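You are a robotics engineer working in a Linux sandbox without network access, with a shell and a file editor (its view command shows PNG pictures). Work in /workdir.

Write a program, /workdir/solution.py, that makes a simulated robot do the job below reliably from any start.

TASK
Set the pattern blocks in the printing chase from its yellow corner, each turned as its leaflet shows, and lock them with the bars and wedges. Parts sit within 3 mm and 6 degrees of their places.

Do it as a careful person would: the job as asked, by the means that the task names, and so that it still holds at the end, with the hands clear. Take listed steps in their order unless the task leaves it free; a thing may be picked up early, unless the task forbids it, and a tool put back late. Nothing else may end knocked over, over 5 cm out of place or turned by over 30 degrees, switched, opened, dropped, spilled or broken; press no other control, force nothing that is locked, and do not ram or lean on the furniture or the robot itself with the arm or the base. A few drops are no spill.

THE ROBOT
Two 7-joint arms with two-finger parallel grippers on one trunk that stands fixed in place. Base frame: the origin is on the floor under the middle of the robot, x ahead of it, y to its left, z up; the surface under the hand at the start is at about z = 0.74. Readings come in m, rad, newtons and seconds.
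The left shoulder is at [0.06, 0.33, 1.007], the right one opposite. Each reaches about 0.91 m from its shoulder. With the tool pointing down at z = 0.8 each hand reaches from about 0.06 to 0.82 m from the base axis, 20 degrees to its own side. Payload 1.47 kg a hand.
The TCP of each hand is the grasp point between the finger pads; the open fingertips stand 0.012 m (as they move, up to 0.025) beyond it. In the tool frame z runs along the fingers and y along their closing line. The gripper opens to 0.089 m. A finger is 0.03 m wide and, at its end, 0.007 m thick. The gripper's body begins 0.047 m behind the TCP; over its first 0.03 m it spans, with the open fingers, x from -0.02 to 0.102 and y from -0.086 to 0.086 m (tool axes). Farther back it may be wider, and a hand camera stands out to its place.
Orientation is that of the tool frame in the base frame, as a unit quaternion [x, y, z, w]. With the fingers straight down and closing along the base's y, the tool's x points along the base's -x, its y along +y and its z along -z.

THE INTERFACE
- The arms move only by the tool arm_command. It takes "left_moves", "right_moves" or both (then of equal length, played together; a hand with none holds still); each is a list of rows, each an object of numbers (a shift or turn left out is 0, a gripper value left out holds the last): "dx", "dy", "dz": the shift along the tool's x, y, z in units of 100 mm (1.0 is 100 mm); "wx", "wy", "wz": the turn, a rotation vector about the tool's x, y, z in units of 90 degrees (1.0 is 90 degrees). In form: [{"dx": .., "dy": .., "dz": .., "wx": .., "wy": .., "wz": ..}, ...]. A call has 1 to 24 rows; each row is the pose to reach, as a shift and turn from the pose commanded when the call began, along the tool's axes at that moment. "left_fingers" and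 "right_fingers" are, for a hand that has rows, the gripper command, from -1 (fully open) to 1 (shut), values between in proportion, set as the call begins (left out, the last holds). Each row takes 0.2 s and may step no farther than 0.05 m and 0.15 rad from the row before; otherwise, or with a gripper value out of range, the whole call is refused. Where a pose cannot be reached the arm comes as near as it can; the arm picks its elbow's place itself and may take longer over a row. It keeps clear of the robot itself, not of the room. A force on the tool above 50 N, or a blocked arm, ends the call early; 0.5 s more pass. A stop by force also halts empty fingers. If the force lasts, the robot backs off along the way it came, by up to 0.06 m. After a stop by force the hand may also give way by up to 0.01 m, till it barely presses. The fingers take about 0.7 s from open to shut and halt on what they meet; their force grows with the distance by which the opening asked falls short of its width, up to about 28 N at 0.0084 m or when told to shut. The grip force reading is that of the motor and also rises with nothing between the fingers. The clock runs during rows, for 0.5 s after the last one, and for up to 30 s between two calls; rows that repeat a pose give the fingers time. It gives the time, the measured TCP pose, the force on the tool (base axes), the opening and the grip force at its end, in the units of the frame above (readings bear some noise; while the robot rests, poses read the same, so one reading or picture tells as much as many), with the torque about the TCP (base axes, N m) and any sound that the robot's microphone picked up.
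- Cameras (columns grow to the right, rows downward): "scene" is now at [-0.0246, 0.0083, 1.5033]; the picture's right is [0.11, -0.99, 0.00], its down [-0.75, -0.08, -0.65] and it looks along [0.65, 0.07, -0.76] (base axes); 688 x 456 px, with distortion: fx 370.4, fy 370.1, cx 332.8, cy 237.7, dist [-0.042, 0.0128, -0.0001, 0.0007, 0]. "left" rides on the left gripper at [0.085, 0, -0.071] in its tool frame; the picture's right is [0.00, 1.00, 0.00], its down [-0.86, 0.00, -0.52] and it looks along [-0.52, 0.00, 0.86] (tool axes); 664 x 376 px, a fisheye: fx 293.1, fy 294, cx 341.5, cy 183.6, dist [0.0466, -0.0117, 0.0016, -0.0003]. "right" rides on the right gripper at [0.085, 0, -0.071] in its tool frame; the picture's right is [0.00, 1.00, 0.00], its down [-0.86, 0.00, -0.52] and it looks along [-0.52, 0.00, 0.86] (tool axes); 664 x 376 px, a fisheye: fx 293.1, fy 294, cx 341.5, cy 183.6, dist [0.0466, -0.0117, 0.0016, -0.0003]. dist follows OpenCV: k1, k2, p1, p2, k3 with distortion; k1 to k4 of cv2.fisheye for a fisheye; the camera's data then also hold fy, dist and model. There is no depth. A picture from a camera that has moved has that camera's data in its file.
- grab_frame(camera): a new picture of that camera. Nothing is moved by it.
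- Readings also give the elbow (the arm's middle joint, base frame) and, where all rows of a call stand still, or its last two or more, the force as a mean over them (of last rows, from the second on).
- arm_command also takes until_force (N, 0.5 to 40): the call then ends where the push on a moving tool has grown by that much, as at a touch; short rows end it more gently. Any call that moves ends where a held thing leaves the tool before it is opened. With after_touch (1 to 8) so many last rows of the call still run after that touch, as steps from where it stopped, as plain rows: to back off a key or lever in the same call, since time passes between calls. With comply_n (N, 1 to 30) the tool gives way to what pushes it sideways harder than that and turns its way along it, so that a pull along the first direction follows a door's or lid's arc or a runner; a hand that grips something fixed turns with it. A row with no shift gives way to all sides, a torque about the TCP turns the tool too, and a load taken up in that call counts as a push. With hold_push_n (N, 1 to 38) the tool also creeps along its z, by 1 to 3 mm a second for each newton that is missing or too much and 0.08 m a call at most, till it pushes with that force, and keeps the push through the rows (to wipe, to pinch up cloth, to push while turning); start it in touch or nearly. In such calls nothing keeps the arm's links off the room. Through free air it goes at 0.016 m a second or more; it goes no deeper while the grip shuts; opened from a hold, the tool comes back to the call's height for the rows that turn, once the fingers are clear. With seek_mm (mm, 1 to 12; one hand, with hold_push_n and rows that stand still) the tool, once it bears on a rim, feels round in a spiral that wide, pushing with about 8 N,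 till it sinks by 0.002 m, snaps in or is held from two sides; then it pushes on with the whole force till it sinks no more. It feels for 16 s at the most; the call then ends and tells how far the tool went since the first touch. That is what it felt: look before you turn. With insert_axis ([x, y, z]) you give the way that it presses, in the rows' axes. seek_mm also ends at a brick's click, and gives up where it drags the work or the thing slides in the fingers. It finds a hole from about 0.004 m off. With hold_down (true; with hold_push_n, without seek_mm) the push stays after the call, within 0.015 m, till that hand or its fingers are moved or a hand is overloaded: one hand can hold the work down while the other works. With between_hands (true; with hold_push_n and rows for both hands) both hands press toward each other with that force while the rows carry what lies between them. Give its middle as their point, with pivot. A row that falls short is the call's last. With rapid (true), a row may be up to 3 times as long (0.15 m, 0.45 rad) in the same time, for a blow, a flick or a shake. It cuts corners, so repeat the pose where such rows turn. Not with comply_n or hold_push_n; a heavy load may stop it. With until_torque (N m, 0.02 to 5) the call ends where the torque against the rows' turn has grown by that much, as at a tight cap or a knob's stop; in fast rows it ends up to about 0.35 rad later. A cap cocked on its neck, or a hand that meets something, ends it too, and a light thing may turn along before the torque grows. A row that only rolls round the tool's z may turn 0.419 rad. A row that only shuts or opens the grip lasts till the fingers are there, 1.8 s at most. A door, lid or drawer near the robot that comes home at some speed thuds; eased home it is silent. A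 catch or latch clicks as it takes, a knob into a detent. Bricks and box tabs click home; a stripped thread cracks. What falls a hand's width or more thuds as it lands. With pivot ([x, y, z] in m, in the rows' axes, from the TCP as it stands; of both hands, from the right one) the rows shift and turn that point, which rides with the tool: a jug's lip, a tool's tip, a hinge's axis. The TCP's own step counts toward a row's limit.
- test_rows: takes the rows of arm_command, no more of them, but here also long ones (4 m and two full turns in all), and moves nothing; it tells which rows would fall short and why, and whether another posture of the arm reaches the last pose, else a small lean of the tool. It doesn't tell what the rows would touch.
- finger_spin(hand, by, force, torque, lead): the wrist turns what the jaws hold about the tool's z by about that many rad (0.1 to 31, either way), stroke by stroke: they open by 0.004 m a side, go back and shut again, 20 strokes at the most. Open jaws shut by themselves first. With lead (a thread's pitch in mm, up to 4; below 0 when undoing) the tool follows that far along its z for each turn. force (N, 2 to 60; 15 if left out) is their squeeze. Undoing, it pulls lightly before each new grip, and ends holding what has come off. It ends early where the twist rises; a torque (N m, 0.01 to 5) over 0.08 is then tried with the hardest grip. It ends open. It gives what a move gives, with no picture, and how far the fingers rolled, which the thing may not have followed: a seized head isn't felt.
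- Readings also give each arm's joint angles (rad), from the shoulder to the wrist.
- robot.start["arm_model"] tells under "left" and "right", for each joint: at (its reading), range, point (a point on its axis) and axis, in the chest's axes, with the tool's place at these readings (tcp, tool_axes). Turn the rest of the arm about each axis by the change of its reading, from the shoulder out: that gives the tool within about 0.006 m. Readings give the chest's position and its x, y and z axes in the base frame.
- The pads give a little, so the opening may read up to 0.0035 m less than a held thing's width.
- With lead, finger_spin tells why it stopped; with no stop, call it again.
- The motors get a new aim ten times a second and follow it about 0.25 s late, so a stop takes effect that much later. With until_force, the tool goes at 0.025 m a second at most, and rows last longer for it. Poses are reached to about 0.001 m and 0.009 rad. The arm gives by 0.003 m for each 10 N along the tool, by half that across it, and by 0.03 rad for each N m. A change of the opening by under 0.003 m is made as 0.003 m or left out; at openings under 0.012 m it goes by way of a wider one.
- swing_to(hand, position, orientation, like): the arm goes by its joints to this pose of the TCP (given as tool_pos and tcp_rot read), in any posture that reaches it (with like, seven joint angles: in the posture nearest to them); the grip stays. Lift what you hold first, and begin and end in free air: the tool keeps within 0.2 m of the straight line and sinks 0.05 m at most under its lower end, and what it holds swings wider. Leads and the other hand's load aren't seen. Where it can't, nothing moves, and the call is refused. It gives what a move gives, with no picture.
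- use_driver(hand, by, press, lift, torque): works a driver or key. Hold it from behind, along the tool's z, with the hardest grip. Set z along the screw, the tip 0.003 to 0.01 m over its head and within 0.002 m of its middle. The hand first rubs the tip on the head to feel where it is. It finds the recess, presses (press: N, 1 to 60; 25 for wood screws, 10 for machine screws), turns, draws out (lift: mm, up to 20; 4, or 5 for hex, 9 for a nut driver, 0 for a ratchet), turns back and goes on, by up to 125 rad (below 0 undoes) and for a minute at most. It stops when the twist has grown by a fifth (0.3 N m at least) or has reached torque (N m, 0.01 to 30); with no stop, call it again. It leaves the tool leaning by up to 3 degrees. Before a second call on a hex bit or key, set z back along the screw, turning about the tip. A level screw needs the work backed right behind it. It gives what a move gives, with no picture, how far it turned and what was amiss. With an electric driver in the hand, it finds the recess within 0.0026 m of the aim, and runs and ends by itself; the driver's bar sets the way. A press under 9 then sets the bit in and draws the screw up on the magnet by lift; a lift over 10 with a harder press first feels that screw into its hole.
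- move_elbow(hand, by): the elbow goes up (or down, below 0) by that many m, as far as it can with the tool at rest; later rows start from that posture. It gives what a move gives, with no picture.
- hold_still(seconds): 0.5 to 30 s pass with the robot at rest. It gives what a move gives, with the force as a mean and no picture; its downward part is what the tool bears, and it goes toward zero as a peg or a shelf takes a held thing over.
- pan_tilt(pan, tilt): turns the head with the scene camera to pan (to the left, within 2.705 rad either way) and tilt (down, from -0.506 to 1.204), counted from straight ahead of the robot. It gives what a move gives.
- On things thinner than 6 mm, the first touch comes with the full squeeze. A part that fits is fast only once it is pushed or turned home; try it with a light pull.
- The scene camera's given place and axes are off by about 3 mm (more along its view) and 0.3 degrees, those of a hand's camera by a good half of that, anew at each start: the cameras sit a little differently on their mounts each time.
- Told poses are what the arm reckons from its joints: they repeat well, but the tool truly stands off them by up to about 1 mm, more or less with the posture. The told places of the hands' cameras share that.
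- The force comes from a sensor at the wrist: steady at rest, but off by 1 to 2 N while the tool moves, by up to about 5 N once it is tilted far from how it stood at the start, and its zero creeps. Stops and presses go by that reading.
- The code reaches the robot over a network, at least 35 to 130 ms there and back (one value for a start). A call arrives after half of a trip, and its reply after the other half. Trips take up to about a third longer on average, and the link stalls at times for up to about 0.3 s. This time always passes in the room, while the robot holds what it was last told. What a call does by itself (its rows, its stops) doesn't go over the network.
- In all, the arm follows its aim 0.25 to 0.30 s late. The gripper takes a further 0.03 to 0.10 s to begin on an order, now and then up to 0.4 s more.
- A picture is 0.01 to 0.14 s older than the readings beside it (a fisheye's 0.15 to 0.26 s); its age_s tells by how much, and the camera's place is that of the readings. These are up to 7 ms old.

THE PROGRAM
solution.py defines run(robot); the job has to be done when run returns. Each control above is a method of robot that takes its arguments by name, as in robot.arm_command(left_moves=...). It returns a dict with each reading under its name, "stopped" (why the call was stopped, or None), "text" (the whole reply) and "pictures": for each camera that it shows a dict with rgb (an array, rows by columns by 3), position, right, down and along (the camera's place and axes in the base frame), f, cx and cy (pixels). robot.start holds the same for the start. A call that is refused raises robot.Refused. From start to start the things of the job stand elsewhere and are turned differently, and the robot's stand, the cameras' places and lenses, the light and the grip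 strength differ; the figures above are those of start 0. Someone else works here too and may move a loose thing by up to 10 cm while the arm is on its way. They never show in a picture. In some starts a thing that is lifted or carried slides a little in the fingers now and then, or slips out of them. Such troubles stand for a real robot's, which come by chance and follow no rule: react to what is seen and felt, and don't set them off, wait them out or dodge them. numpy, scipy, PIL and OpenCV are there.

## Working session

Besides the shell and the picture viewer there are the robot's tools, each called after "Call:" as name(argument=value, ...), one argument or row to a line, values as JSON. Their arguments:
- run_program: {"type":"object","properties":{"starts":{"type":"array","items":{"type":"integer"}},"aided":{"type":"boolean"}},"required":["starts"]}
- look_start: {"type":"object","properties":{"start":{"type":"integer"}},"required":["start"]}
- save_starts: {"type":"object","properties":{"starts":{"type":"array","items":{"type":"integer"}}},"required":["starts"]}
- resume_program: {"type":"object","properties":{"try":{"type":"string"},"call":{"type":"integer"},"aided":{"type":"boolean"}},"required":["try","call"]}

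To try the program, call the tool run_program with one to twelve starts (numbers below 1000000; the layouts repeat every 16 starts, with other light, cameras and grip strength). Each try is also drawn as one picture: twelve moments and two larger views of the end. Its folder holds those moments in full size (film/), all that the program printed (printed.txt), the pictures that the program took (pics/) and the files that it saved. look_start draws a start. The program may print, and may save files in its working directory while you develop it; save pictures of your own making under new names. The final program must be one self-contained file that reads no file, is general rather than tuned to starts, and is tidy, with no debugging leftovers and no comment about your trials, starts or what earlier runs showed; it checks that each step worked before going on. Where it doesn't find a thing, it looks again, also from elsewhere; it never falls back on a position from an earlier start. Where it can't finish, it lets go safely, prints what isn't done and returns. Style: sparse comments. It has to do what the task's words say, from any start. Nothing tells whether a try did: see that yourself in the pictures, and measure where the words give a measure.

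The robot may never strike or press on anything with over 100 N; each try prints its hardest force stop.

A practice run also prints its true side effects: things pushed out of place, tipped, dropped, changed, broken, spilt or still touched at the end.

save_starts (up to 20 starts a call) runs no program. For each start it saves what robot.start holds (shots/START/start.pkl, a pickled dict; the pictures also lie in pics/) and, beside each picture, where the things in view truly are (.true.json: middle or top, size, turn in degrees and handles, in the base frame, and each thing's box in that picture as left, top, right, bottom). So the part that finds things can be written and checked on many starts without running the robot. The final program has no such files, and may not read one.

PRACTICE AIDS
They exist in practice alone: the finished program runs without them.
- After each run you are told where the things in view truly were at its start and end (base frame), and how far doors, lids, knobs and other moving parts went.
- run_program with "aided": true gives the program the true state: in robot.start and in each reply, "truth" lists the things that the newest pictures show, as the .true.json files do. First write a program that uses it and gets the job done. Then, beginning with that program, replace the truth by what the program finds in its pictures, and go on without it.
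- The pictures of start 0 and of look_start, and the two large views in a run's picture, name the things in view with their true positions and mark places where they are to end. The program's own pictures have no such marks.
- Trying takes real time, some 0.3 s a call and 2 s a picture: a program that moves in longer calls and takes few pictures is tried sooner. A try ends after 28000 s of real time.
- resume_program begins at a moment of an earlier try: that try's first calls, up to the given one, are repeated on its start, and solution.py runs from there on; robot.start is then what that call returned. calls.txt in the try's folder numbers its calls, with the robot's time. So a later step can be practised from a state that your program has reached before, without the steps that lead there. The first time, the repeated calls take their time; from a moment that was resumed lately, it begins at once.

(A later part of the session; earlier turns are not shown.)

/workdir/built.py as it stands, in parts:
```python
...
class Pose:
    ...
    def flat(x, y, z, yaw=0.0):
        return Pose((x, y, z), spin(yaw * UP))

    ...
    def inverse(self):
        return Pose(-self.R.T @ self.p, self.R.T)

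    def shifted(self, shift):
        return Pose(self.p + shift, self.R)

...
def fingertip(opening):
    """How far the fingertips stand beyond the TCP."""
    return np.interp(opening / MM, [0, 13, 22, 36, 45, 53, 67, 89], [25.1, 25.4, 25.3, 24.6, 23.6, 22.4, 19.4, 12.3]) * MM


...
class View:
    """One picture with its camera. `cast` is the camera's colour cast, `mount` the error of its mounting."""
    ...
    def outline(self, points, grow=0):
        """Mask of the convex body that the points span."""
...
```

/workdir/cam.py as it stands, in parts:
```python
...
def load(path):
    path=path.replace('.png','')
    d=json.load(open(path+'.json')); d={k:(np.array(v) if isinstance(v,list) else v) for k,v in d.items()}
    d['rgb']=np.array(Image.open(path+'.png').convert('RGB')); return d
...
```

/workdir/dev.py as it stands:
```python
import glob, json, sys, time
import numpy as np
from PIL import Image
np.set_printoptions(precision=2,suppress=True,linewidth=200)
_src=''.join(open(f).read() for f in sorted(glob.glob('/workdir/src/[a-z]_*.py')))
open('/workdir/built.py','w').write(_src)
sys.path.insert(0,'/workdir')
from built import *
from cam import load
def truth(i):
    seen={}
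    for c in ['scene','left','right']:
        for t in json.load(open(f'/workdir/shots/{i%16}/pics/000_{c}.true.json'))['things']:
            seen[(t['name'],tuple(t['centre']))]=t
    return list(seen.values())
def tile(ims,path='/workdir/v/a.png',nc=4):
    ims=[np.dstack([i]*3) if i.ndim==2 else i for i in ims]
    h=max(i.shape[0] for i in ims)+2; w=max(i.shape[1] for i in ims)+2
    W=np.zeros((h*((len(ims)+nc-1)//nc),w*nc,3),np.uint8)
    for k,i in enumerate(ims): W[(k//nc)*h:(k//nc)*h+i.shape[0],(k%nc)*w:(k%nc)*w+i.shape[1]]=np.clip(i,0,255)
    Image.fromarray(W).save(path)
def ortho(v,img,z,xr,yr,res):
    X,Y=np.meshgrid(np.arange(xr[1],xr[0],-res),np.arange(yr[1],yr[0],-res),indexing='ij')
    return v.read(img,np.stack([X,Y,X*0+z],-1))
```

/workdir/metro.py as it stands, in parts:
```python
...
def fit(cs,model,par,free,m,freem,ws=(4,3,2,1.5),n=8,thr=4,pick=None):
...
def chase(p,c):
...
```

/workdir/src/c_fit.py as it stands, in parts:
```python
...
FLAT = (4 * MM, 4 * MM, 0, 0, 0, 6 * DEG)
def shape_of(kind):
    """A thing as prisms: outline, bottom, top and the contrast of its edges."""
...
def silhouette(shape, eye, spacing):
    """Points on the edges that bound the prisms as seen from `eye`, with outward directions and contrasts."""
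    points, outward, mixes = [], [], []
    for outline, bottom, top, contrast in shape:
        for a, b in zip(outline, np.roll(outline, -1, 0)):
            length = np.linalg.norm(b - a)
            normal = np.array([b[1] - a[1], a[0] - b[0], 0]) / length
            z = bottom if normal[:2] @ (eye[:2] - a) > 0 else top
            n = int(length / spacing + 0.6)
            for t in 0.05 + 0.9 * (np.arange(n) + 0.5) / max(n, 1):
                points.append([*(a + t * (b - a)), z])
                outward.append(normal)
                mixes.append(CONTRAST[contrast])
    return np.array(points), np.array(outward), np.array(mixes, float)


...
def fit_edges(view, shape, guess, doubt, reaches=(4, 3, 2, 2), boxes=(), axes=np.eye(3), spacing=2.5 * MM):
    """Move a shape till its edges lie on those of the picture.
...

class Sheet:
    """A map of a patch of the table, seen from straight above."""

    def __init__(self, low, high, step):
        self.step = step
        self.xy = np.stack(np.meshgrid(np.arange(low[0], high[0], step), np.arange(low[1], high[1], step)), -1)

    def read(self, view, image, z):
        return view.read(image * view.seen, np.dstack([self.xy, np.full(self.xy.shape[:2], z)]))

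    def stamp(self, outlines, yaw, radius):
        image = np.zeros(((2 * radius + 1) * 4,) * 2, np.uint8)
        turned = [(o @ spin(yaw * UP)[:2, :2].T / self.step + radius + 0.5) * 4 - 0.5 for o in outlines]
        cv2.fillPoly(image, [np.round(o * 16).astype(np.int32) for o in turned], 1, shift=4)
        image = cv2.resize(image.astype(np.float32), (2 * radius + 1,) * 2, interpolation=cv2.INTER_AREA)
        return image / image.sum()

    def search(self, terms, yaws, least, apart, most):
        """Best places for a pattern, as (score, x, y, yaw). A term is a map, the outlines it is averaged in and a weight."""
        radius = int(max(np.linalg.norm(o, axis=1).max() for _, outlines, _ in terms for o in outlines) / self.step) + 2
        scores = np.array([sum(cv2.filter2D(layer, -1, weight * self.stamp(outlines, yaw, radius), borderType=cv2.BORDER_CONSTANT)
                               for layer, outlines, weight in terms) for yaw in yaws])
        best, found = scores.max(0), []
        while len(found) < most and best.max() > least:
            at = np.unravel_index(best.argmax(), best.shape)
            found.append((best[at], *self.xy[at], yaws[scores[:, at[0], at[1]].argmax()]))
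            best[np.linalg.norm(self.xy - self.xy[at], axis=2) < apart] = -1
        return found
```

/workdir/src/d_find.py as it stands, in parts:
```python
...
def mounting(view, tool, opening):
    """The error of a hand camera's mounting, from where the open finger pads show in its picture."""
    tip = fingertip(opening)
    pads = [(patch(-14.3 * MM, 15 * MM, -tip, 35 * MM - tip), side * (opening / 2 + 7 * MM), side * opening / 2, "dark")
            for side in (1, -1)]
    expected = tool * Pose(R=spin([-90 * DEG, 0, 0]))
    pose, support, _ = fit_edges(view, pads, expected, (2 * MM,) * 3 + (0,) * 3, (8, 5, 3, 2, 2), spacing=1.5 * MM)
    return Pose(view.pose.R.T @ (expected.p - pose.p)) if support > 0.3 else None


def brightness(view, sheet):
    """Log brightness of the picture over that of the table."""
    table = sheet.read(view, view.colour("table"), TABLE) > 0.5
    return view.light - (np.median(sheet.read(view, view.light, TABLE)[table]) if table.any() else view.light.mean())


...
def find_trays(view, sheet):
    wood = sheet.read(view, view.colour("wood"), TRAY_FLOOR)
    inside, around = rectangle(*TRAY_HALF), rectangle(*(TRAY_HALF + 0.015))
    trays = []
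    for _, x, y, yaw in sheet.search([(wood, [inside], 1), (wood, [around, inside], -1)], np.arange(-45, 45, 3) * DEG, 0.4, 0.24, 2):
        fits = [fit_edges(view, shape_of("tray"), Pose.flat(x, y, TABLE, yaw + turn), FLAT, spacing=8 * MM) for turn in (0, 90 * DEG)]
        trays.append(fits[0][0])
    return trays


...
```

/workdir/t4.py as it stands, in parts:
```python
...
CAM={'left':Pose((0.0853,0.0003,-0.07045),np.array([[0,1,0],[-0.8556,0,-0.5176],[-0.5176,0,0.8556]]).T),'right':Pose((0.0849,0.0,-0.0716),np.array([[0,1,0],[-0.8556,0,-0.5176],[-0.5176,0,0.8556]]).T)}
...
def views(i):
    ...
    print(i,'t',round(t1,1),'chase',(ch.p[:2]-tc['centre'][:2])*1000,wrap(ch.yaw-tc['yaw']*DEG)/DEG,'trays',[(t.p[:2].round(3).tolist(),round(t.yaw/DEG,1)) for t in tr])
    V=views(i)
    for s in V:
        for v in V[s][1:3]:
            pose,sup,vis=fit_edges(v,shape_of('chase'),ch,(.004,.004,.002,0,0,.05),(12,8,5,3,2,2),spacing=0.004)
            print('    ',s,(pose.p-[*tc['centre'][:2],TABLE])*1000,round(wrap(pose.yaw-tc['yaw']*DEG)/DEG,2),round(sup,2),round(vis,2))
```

View /workdir/v/a.png

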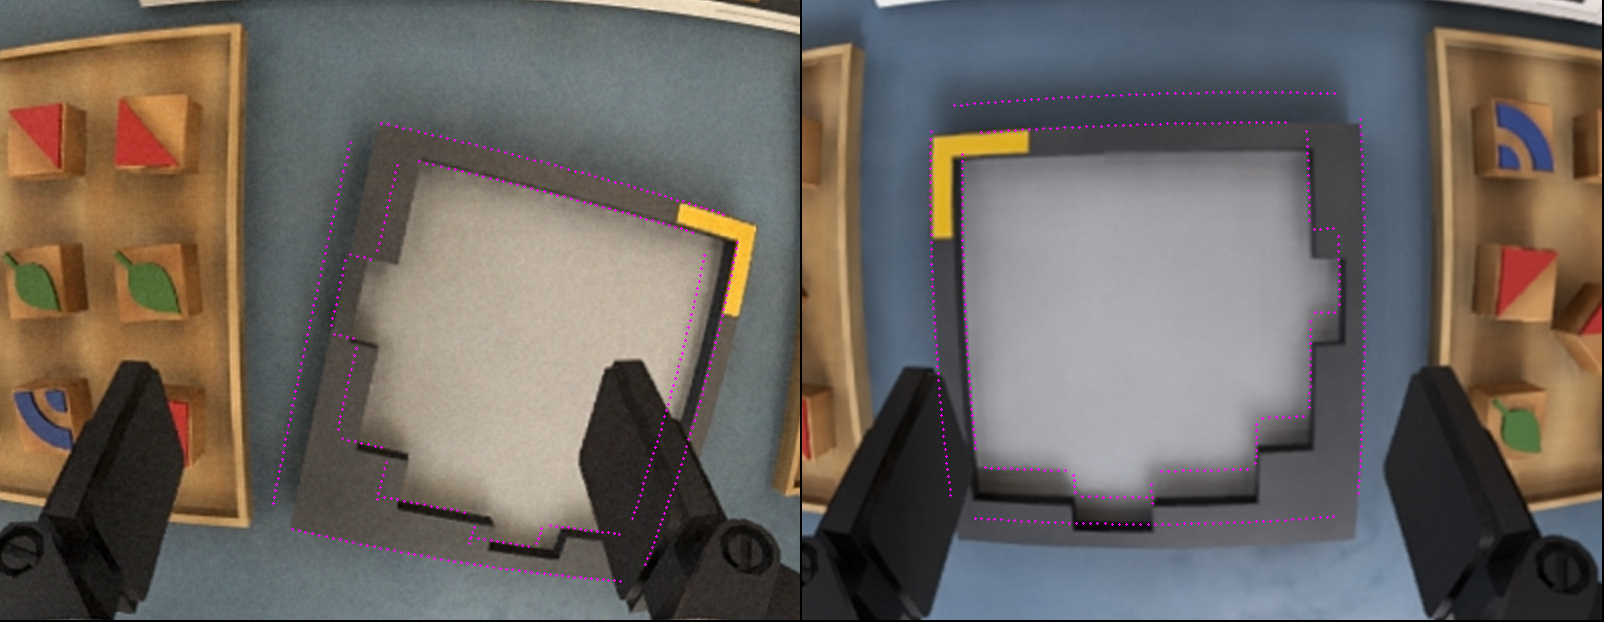

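```bash
cd /workdir && python3 - <<'EOF'
s=open('/workdir/src/c_fit.py').read()
s=s.replace('''        for a, b in zip(outline, np.roll(outline, -1, 0)):
''','''        ends = np.roll(outline, -1, 0) if len(outline) > 2 else outline[1:]
        for a, b in zip(outline, ends):
''')
s=s.replace('''class Sheet:''','''def fit_widely(view, shape, guess, doubt, spread, **options):
    """The best of the fits that begin at places up to `spread` round the guess."""
    shifts = np.arange(-spread, spread + MM, 5 * MM)
    rough = {**options, "reaches": (5, 3), "spacing": 9 * MM}
    fits = [fit_edges(view, shape, guess.shifted([x, y, 0]), FLAT, **rough) for x in shifts for y in shifts]
    return fit_edges(view, shape, max(fits, key=lambda fit: fit[1])[0], doubt, **options)


class Sheet:''')
open('/workdir/src/c_fit.py','w').write(s)
s=open('/workdir/src/d_find.py').read()
a=s.index('    tip = fingertip(opening)'); b=s.index('def brightness')
s=s[:a]+'''    tip, pads = fingertip(opening), []
    for side in (1, -1):
        sole = np.array([(-12 * MM, side * opening / 2), (12 * MM, side * opening / 2)])
        toe = np.array([(14.3 * MM, side * (opening / 2 + 2 * MM)), (14.3 * MM, side * (opening / 2 + 7 * MM))])
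        pads += [(sole[::side], tip, tip, "dark"), (toe[::side], tip - 1.1 * MM, tip - 1.1 * MM, "dark")]
    pose, support, _ = fit_edges(view, pads, tool, (2 * MM,) * 3 + (0,) * 3, (12, 8, 5, 3, 2), spacing=MM)
    return Pose(view.pose.R.T @ (tool.p - pose.p)) if support > 0.8 else None


'''+s[b:]
s=s.replace('''    trays = []
    for _, x, y, yaw in sheet.search([(wood, [inside], 1), (wood, [around, inside], -1)], np.arange(-45, 45, 3) * DEG, 0.4, 0.24, 2):
        fits = [fit_edges(view, shape_of("tray"), Pose.flat(x, y, TABLE, yaw + turn), FLAT, spacing=8 * MM) for turn in (0, 90 * DEG)]
        trays.append(fits[0][0])
    return trays
''','''    found = sheet.search([(wood, [inside], 1), (wood, [around, inside], -1)], np.arange(-45, 45, 3) * DEG, 0.4, 0.24, 2)
    return [fit_edges(view, shape_of("tray"), Pose.flat(x, y, TABLE, yaw), FLAT, spacing=8 * MM)[0] for _, x, y, yaw in found]
''')
open('/workdir/src/d_find.py','w').write(s)
s=open('/workdir/t4.py').read()
s=s.replace("fit_edges(v,shape_of('chase'),ch,(.004,.004,.002,0,0,.05),(12,8,5,3,2,2),spacing=0.004)","fit_widely(v,shape_of('chase'),ch,(.004,.004,.002,0,0,.05),0.02,spacing=0.004)")
s=s.replace("print('    ',s,","print('    ',s,end=' ');print(").replace("round(vis,2))","round(vis,2),end='')").replace("    V=views(i)\n    for s in V:","    V=views(i)\n    for s in V:\n        print()")
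open('/workdir/t4.py','w').write(s)
EOF
python3 t4.py | cut -c1-190; python3 - <<'EOF'
import sys; sys.path.insert(0,'/workdir')
from t4 import *
import pickle
_,m=pickle.load(open('v/chase.pkl','rb')); print('reference',m*1000)
for n in ['005','010','012','024','026','031']:
    v=View(load(f'runs/004_start0/pics/{n}_left')); print(mounting(v,v.pose*CAM['left'].inverse(),0.0888).p*1000)
EOF
```

```text
1 t 1.3 chase [-2.23 -6.73] -0.0777452487197675 trays [([0.649, 0.328], np.float64(0.0)), ([0.654, -0.221], np.float64(0.6))]
1 left [ 0.06 -0.06] [ 0.06 -0.07] [None, [-0.9, 0.3, 2.4], [-0.9, 0.2, 2.3], None, [-0.9, 0.2, 2.3], None]
1 right [ 0.04 -0.05] [ 0.05 -0.06] [[-1.1, 0.3, 2.3], [-1.1, 0.3, 2.3], [-1.1, 0.3, 2.2], [-1.0, 0.3, 2.2], [-1.1, 0.3, 2.2], [-1.1, 0.3, 2.3]]

     left [-0.11  0.06 -2.47] -0.36 0.87 0.89     left [-1.01  0.42 -2.66] -0.23 0.79 0.73
     right [ 0.94 -0.26 -1.17] -0.44 0.86 0.89     right [-0.44 -0.42 -2.31] -0.37 0.85 0.732 t 1.3 chase [ 7.09 -0.17] -0.020517800593837954 trays [([0.665, -0.217], np.float64(0.1)), ([0.6
2 left [ 0.1  -0.08] [ 0.12 -0.09] [[0.8, 2.1, 0.4], None, [0.7, 2.0, 0.3], [0.8, 2.0, 0.3], None, None]
2 right [ 0.08 -0.07] [ 0.11 -0.09] [[-1.3, 1.9, 5.4], [-1.3, 1.9, 5.3], [-1.3, 1.8, 5.2], [-1.3, 1.8, 5.2], [-1.2, 1.9, 5.3], [-1.3, 1.9, 5.3]]

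     left [-1.34  0.66 -1.59] -0.54 0.9 0.96     left [-1.78  0.08 -1.85] -0.59 0.99 0.73
     right [ 0.66  0.16 -0.75] -0.47 0.88 0.95     right [-0.07 -0.44 -1.42] -0.54 0.95 0.673 t 1.3 chase [7.58 3.41] 0.3939236107324425 trays [([0.716, -0.264], np.float64(0.2)), ([0.712, 0
3 left [-0.  0.] [ 0.   -0.01] [[-0.1, 0.0, 2.2], [-0.1, 0.0, 2.2], [-0.1, 0.0, 2.2], [-0.1, 0.0, 2.2], [-0.1, 0.0, 2.2], [-0.1, 0.0, 2.2]]
3 right [-0.   -0.01] [-0.01 -0.  ] [[-0.4, -0.4, 2.6], [-0.3, -0.4, 2.5], [-0.3, -0.4, 2.5], [-0.3, -0.4, 2.5], [-0.4, -0.5, 2.5], [-0.4, -0.5, 2.5]]

     left [-1.46  2.03 -1.79] 0.01 0.81 0.98     left [-1.86  0.83 -2.33] 0.02 0.97 0.62
     right [ 1.59 -0.08 -1.23] 0.03 0.74 0.99     right [ 0.28 -0.7  -2.24] -0.01 0.95 0.624 t 1.2 chase [ 0.53 10.77] 0.30940302924628094 trays [([0.645, -0.324], np.float64(-2.6)), ([0.656
4 left [ 0.06 -0.1 ] [ 0.07 -0.11] [[0.2, 0.4, -1.6], [0.3, 0.4, -1.6], [0.2, 0.4, -1.6], [0.2, 0.4, -1.5], None, [0.3, 0.4, -1.6]]
4 right [ 0.03 -0.07] [ 0.05 -0.09] [[-0.3, -0.1, 0.1], None, [-0.3, -0.1, 0.2], [-0.3, -0.1, 0.2], [-0.3, -0.1, 0.1], [-0.3, -0.1, 0.1]]

     left [ 0.84  2.2  -2.29] 0.34 0.69 0.85     left [ 0.28  2.4  -2.32] 0.32 0.69 0.8
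     right [ 0.77 -0.04 -0.65] 0.15 0.66 0.85     right [-0.61  0.2  -1.38] 0.16 0.67 0.85 t 1.2 chase [15.06 -0.73] -0.1485154330964075 trays [([0.668, -0.218], np.float64(-0.1)), ([0.665, 
5 left [-0.03  0.04] [ 0.16 -0.1 ] [[1.6, 0.3, 4.5], None, None, [1.6, -0.1, 4.3], [1.6, 0.0, 4.3], None]
5 right [-0.01  0.01] [ 0.03 -0.01] [[1.2, 1.2, 4.9], [1.3, 1.2, 4.9], None, [1.2, 1.2, 4.9], [1.2, 1.2, 4.9], [1.2, 1.2, 4.9]]

     left [-0.73  0.97 -1.16] 0.21 0.79 0.89     left [-0.92  0.87 -1.45] 0.32 0.76 0.79
     right [ 0.92  0.22 -1.8 ] 0.1 0.82 0.9     right [-0.45  0.43 -2.8 ] 0.11 0.76 0.846 t 1.3 chase [ 2.47 -3.67] -0.4372568236490229 trays [([0.705, -0.271], np.float64(-0.7)), ([0.707, 0
6 left [-0.03 -0.05] [-0.02 -0.06] [[-0.4, 3.3, -0.7], [-0.4, 3.3, -0.7], [-0.4, 3.3, -0.7], [-0.4, 3.3, -0.7], [-0.4, 3.5, -0.6], [-0.4, 3.3, -0.7]]
6 right [ 0.1  -0.13] [ 0.11 -0.13] [[-0.8, 0.0, 3.1], [-0.8, -0.0, 3.0], [-0.8, -0.0, 3.0], [-0.8, -0.0, 3.0], [-0.9, -0.0, 3.0], [-0.8, -0.0, 3.0]]

     left [ 0.58  0.82 -1.6 ] -0.04 0.87 0.97     left [ 0.04  0.58 -1.65] -0.01 0.94 0.69
     right [ 0.28 -1.14 -1.36] -0.25 0.85 0.97     right [-0.29 -1.31 -1.87] -0.22 0.93 0.697 t 1.3 chase [ 0.24 -1.97] 0.42010776237881975 trays [([0.645, 0.237], np.float64(1.5)), ([0.649,
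7 left [ 0.04 -0.05] [ 0.04 -0.05] [[-0.7, 0.7, 2.9], [-0.8, 0.7, 2.9], [-0.8, 0.7, 2.9], [-0.8, 0.6, 2.9], None, [-0.8, 0.7, 2.9]]
7 right [ 0.04 -0.05] [ 0.05 -0.06] [[-0.1, -1.6, 2.1], [-0.1, -1.6, 2.1], [-0.1, -1.6, 2.2], [-0.1, -1.6, 2.2], [-0.1, -1.6, 2.1], [-2.1, -2.5, -2.8]]

     left [ 0.05  0.82 -1.35] 0.42 0.74 0.87     left [-0.96  0.41 -1.51] 0.4 0.84 0.85
     right [ 0.02 -0.62 -1.55] 0.43 0.73 0.87     right [-0.67 -0.2  -1.73] 0.45 0.81 0.858 t 1.0 chase [8.02 1.94] -0.3519950719176125 trays [([0.66, -0.216], np.float64(0.3)), ([0.662, 0.3
8 left [ 0.06 -0.03] [ 0.07 -0.04] [[0.7, 0.6, 2.0], [0.7, 0.6, 1.9], [0.6, 0.6, 1.9], [0.7, 0.6, 1.9], [0.7, 0.6, 1.8], [0.8, 0.6, 1.9]]
8 right [0.03 0.01] [ 0.05 -0.01] [[0.7, -0.1, 4.8], [0.8, -0.1, 4.8], [0.7, -0.1, 4.7], [0.8, -0.1, 4.8], [0.8, -0.1, 4.8], [0.8, -0.2, 4.7]]

     left [-0.42  1.96 -1.49] -0.39 0.86 0.94     left [-1.72  1.12 -2.33] -0.36 0.84 0.87
     right [-0.6   2.25 -0.56] -0.03 0.85 0.94     right [-0.68 -0.28 -2.96] -0.19 0.81 0.87
reference [ 0.15  0.83 -1.22 -0.13  1.63 -0.17]
[-0.4   0.86  1.5 ]
[-0.43  0.86  1.53]
[-0.43  0.86  1.54]
[-0.44  0.86  1.55]
[-0.4   0.86  1.57]
[-0.38  0.85  1.52]
```

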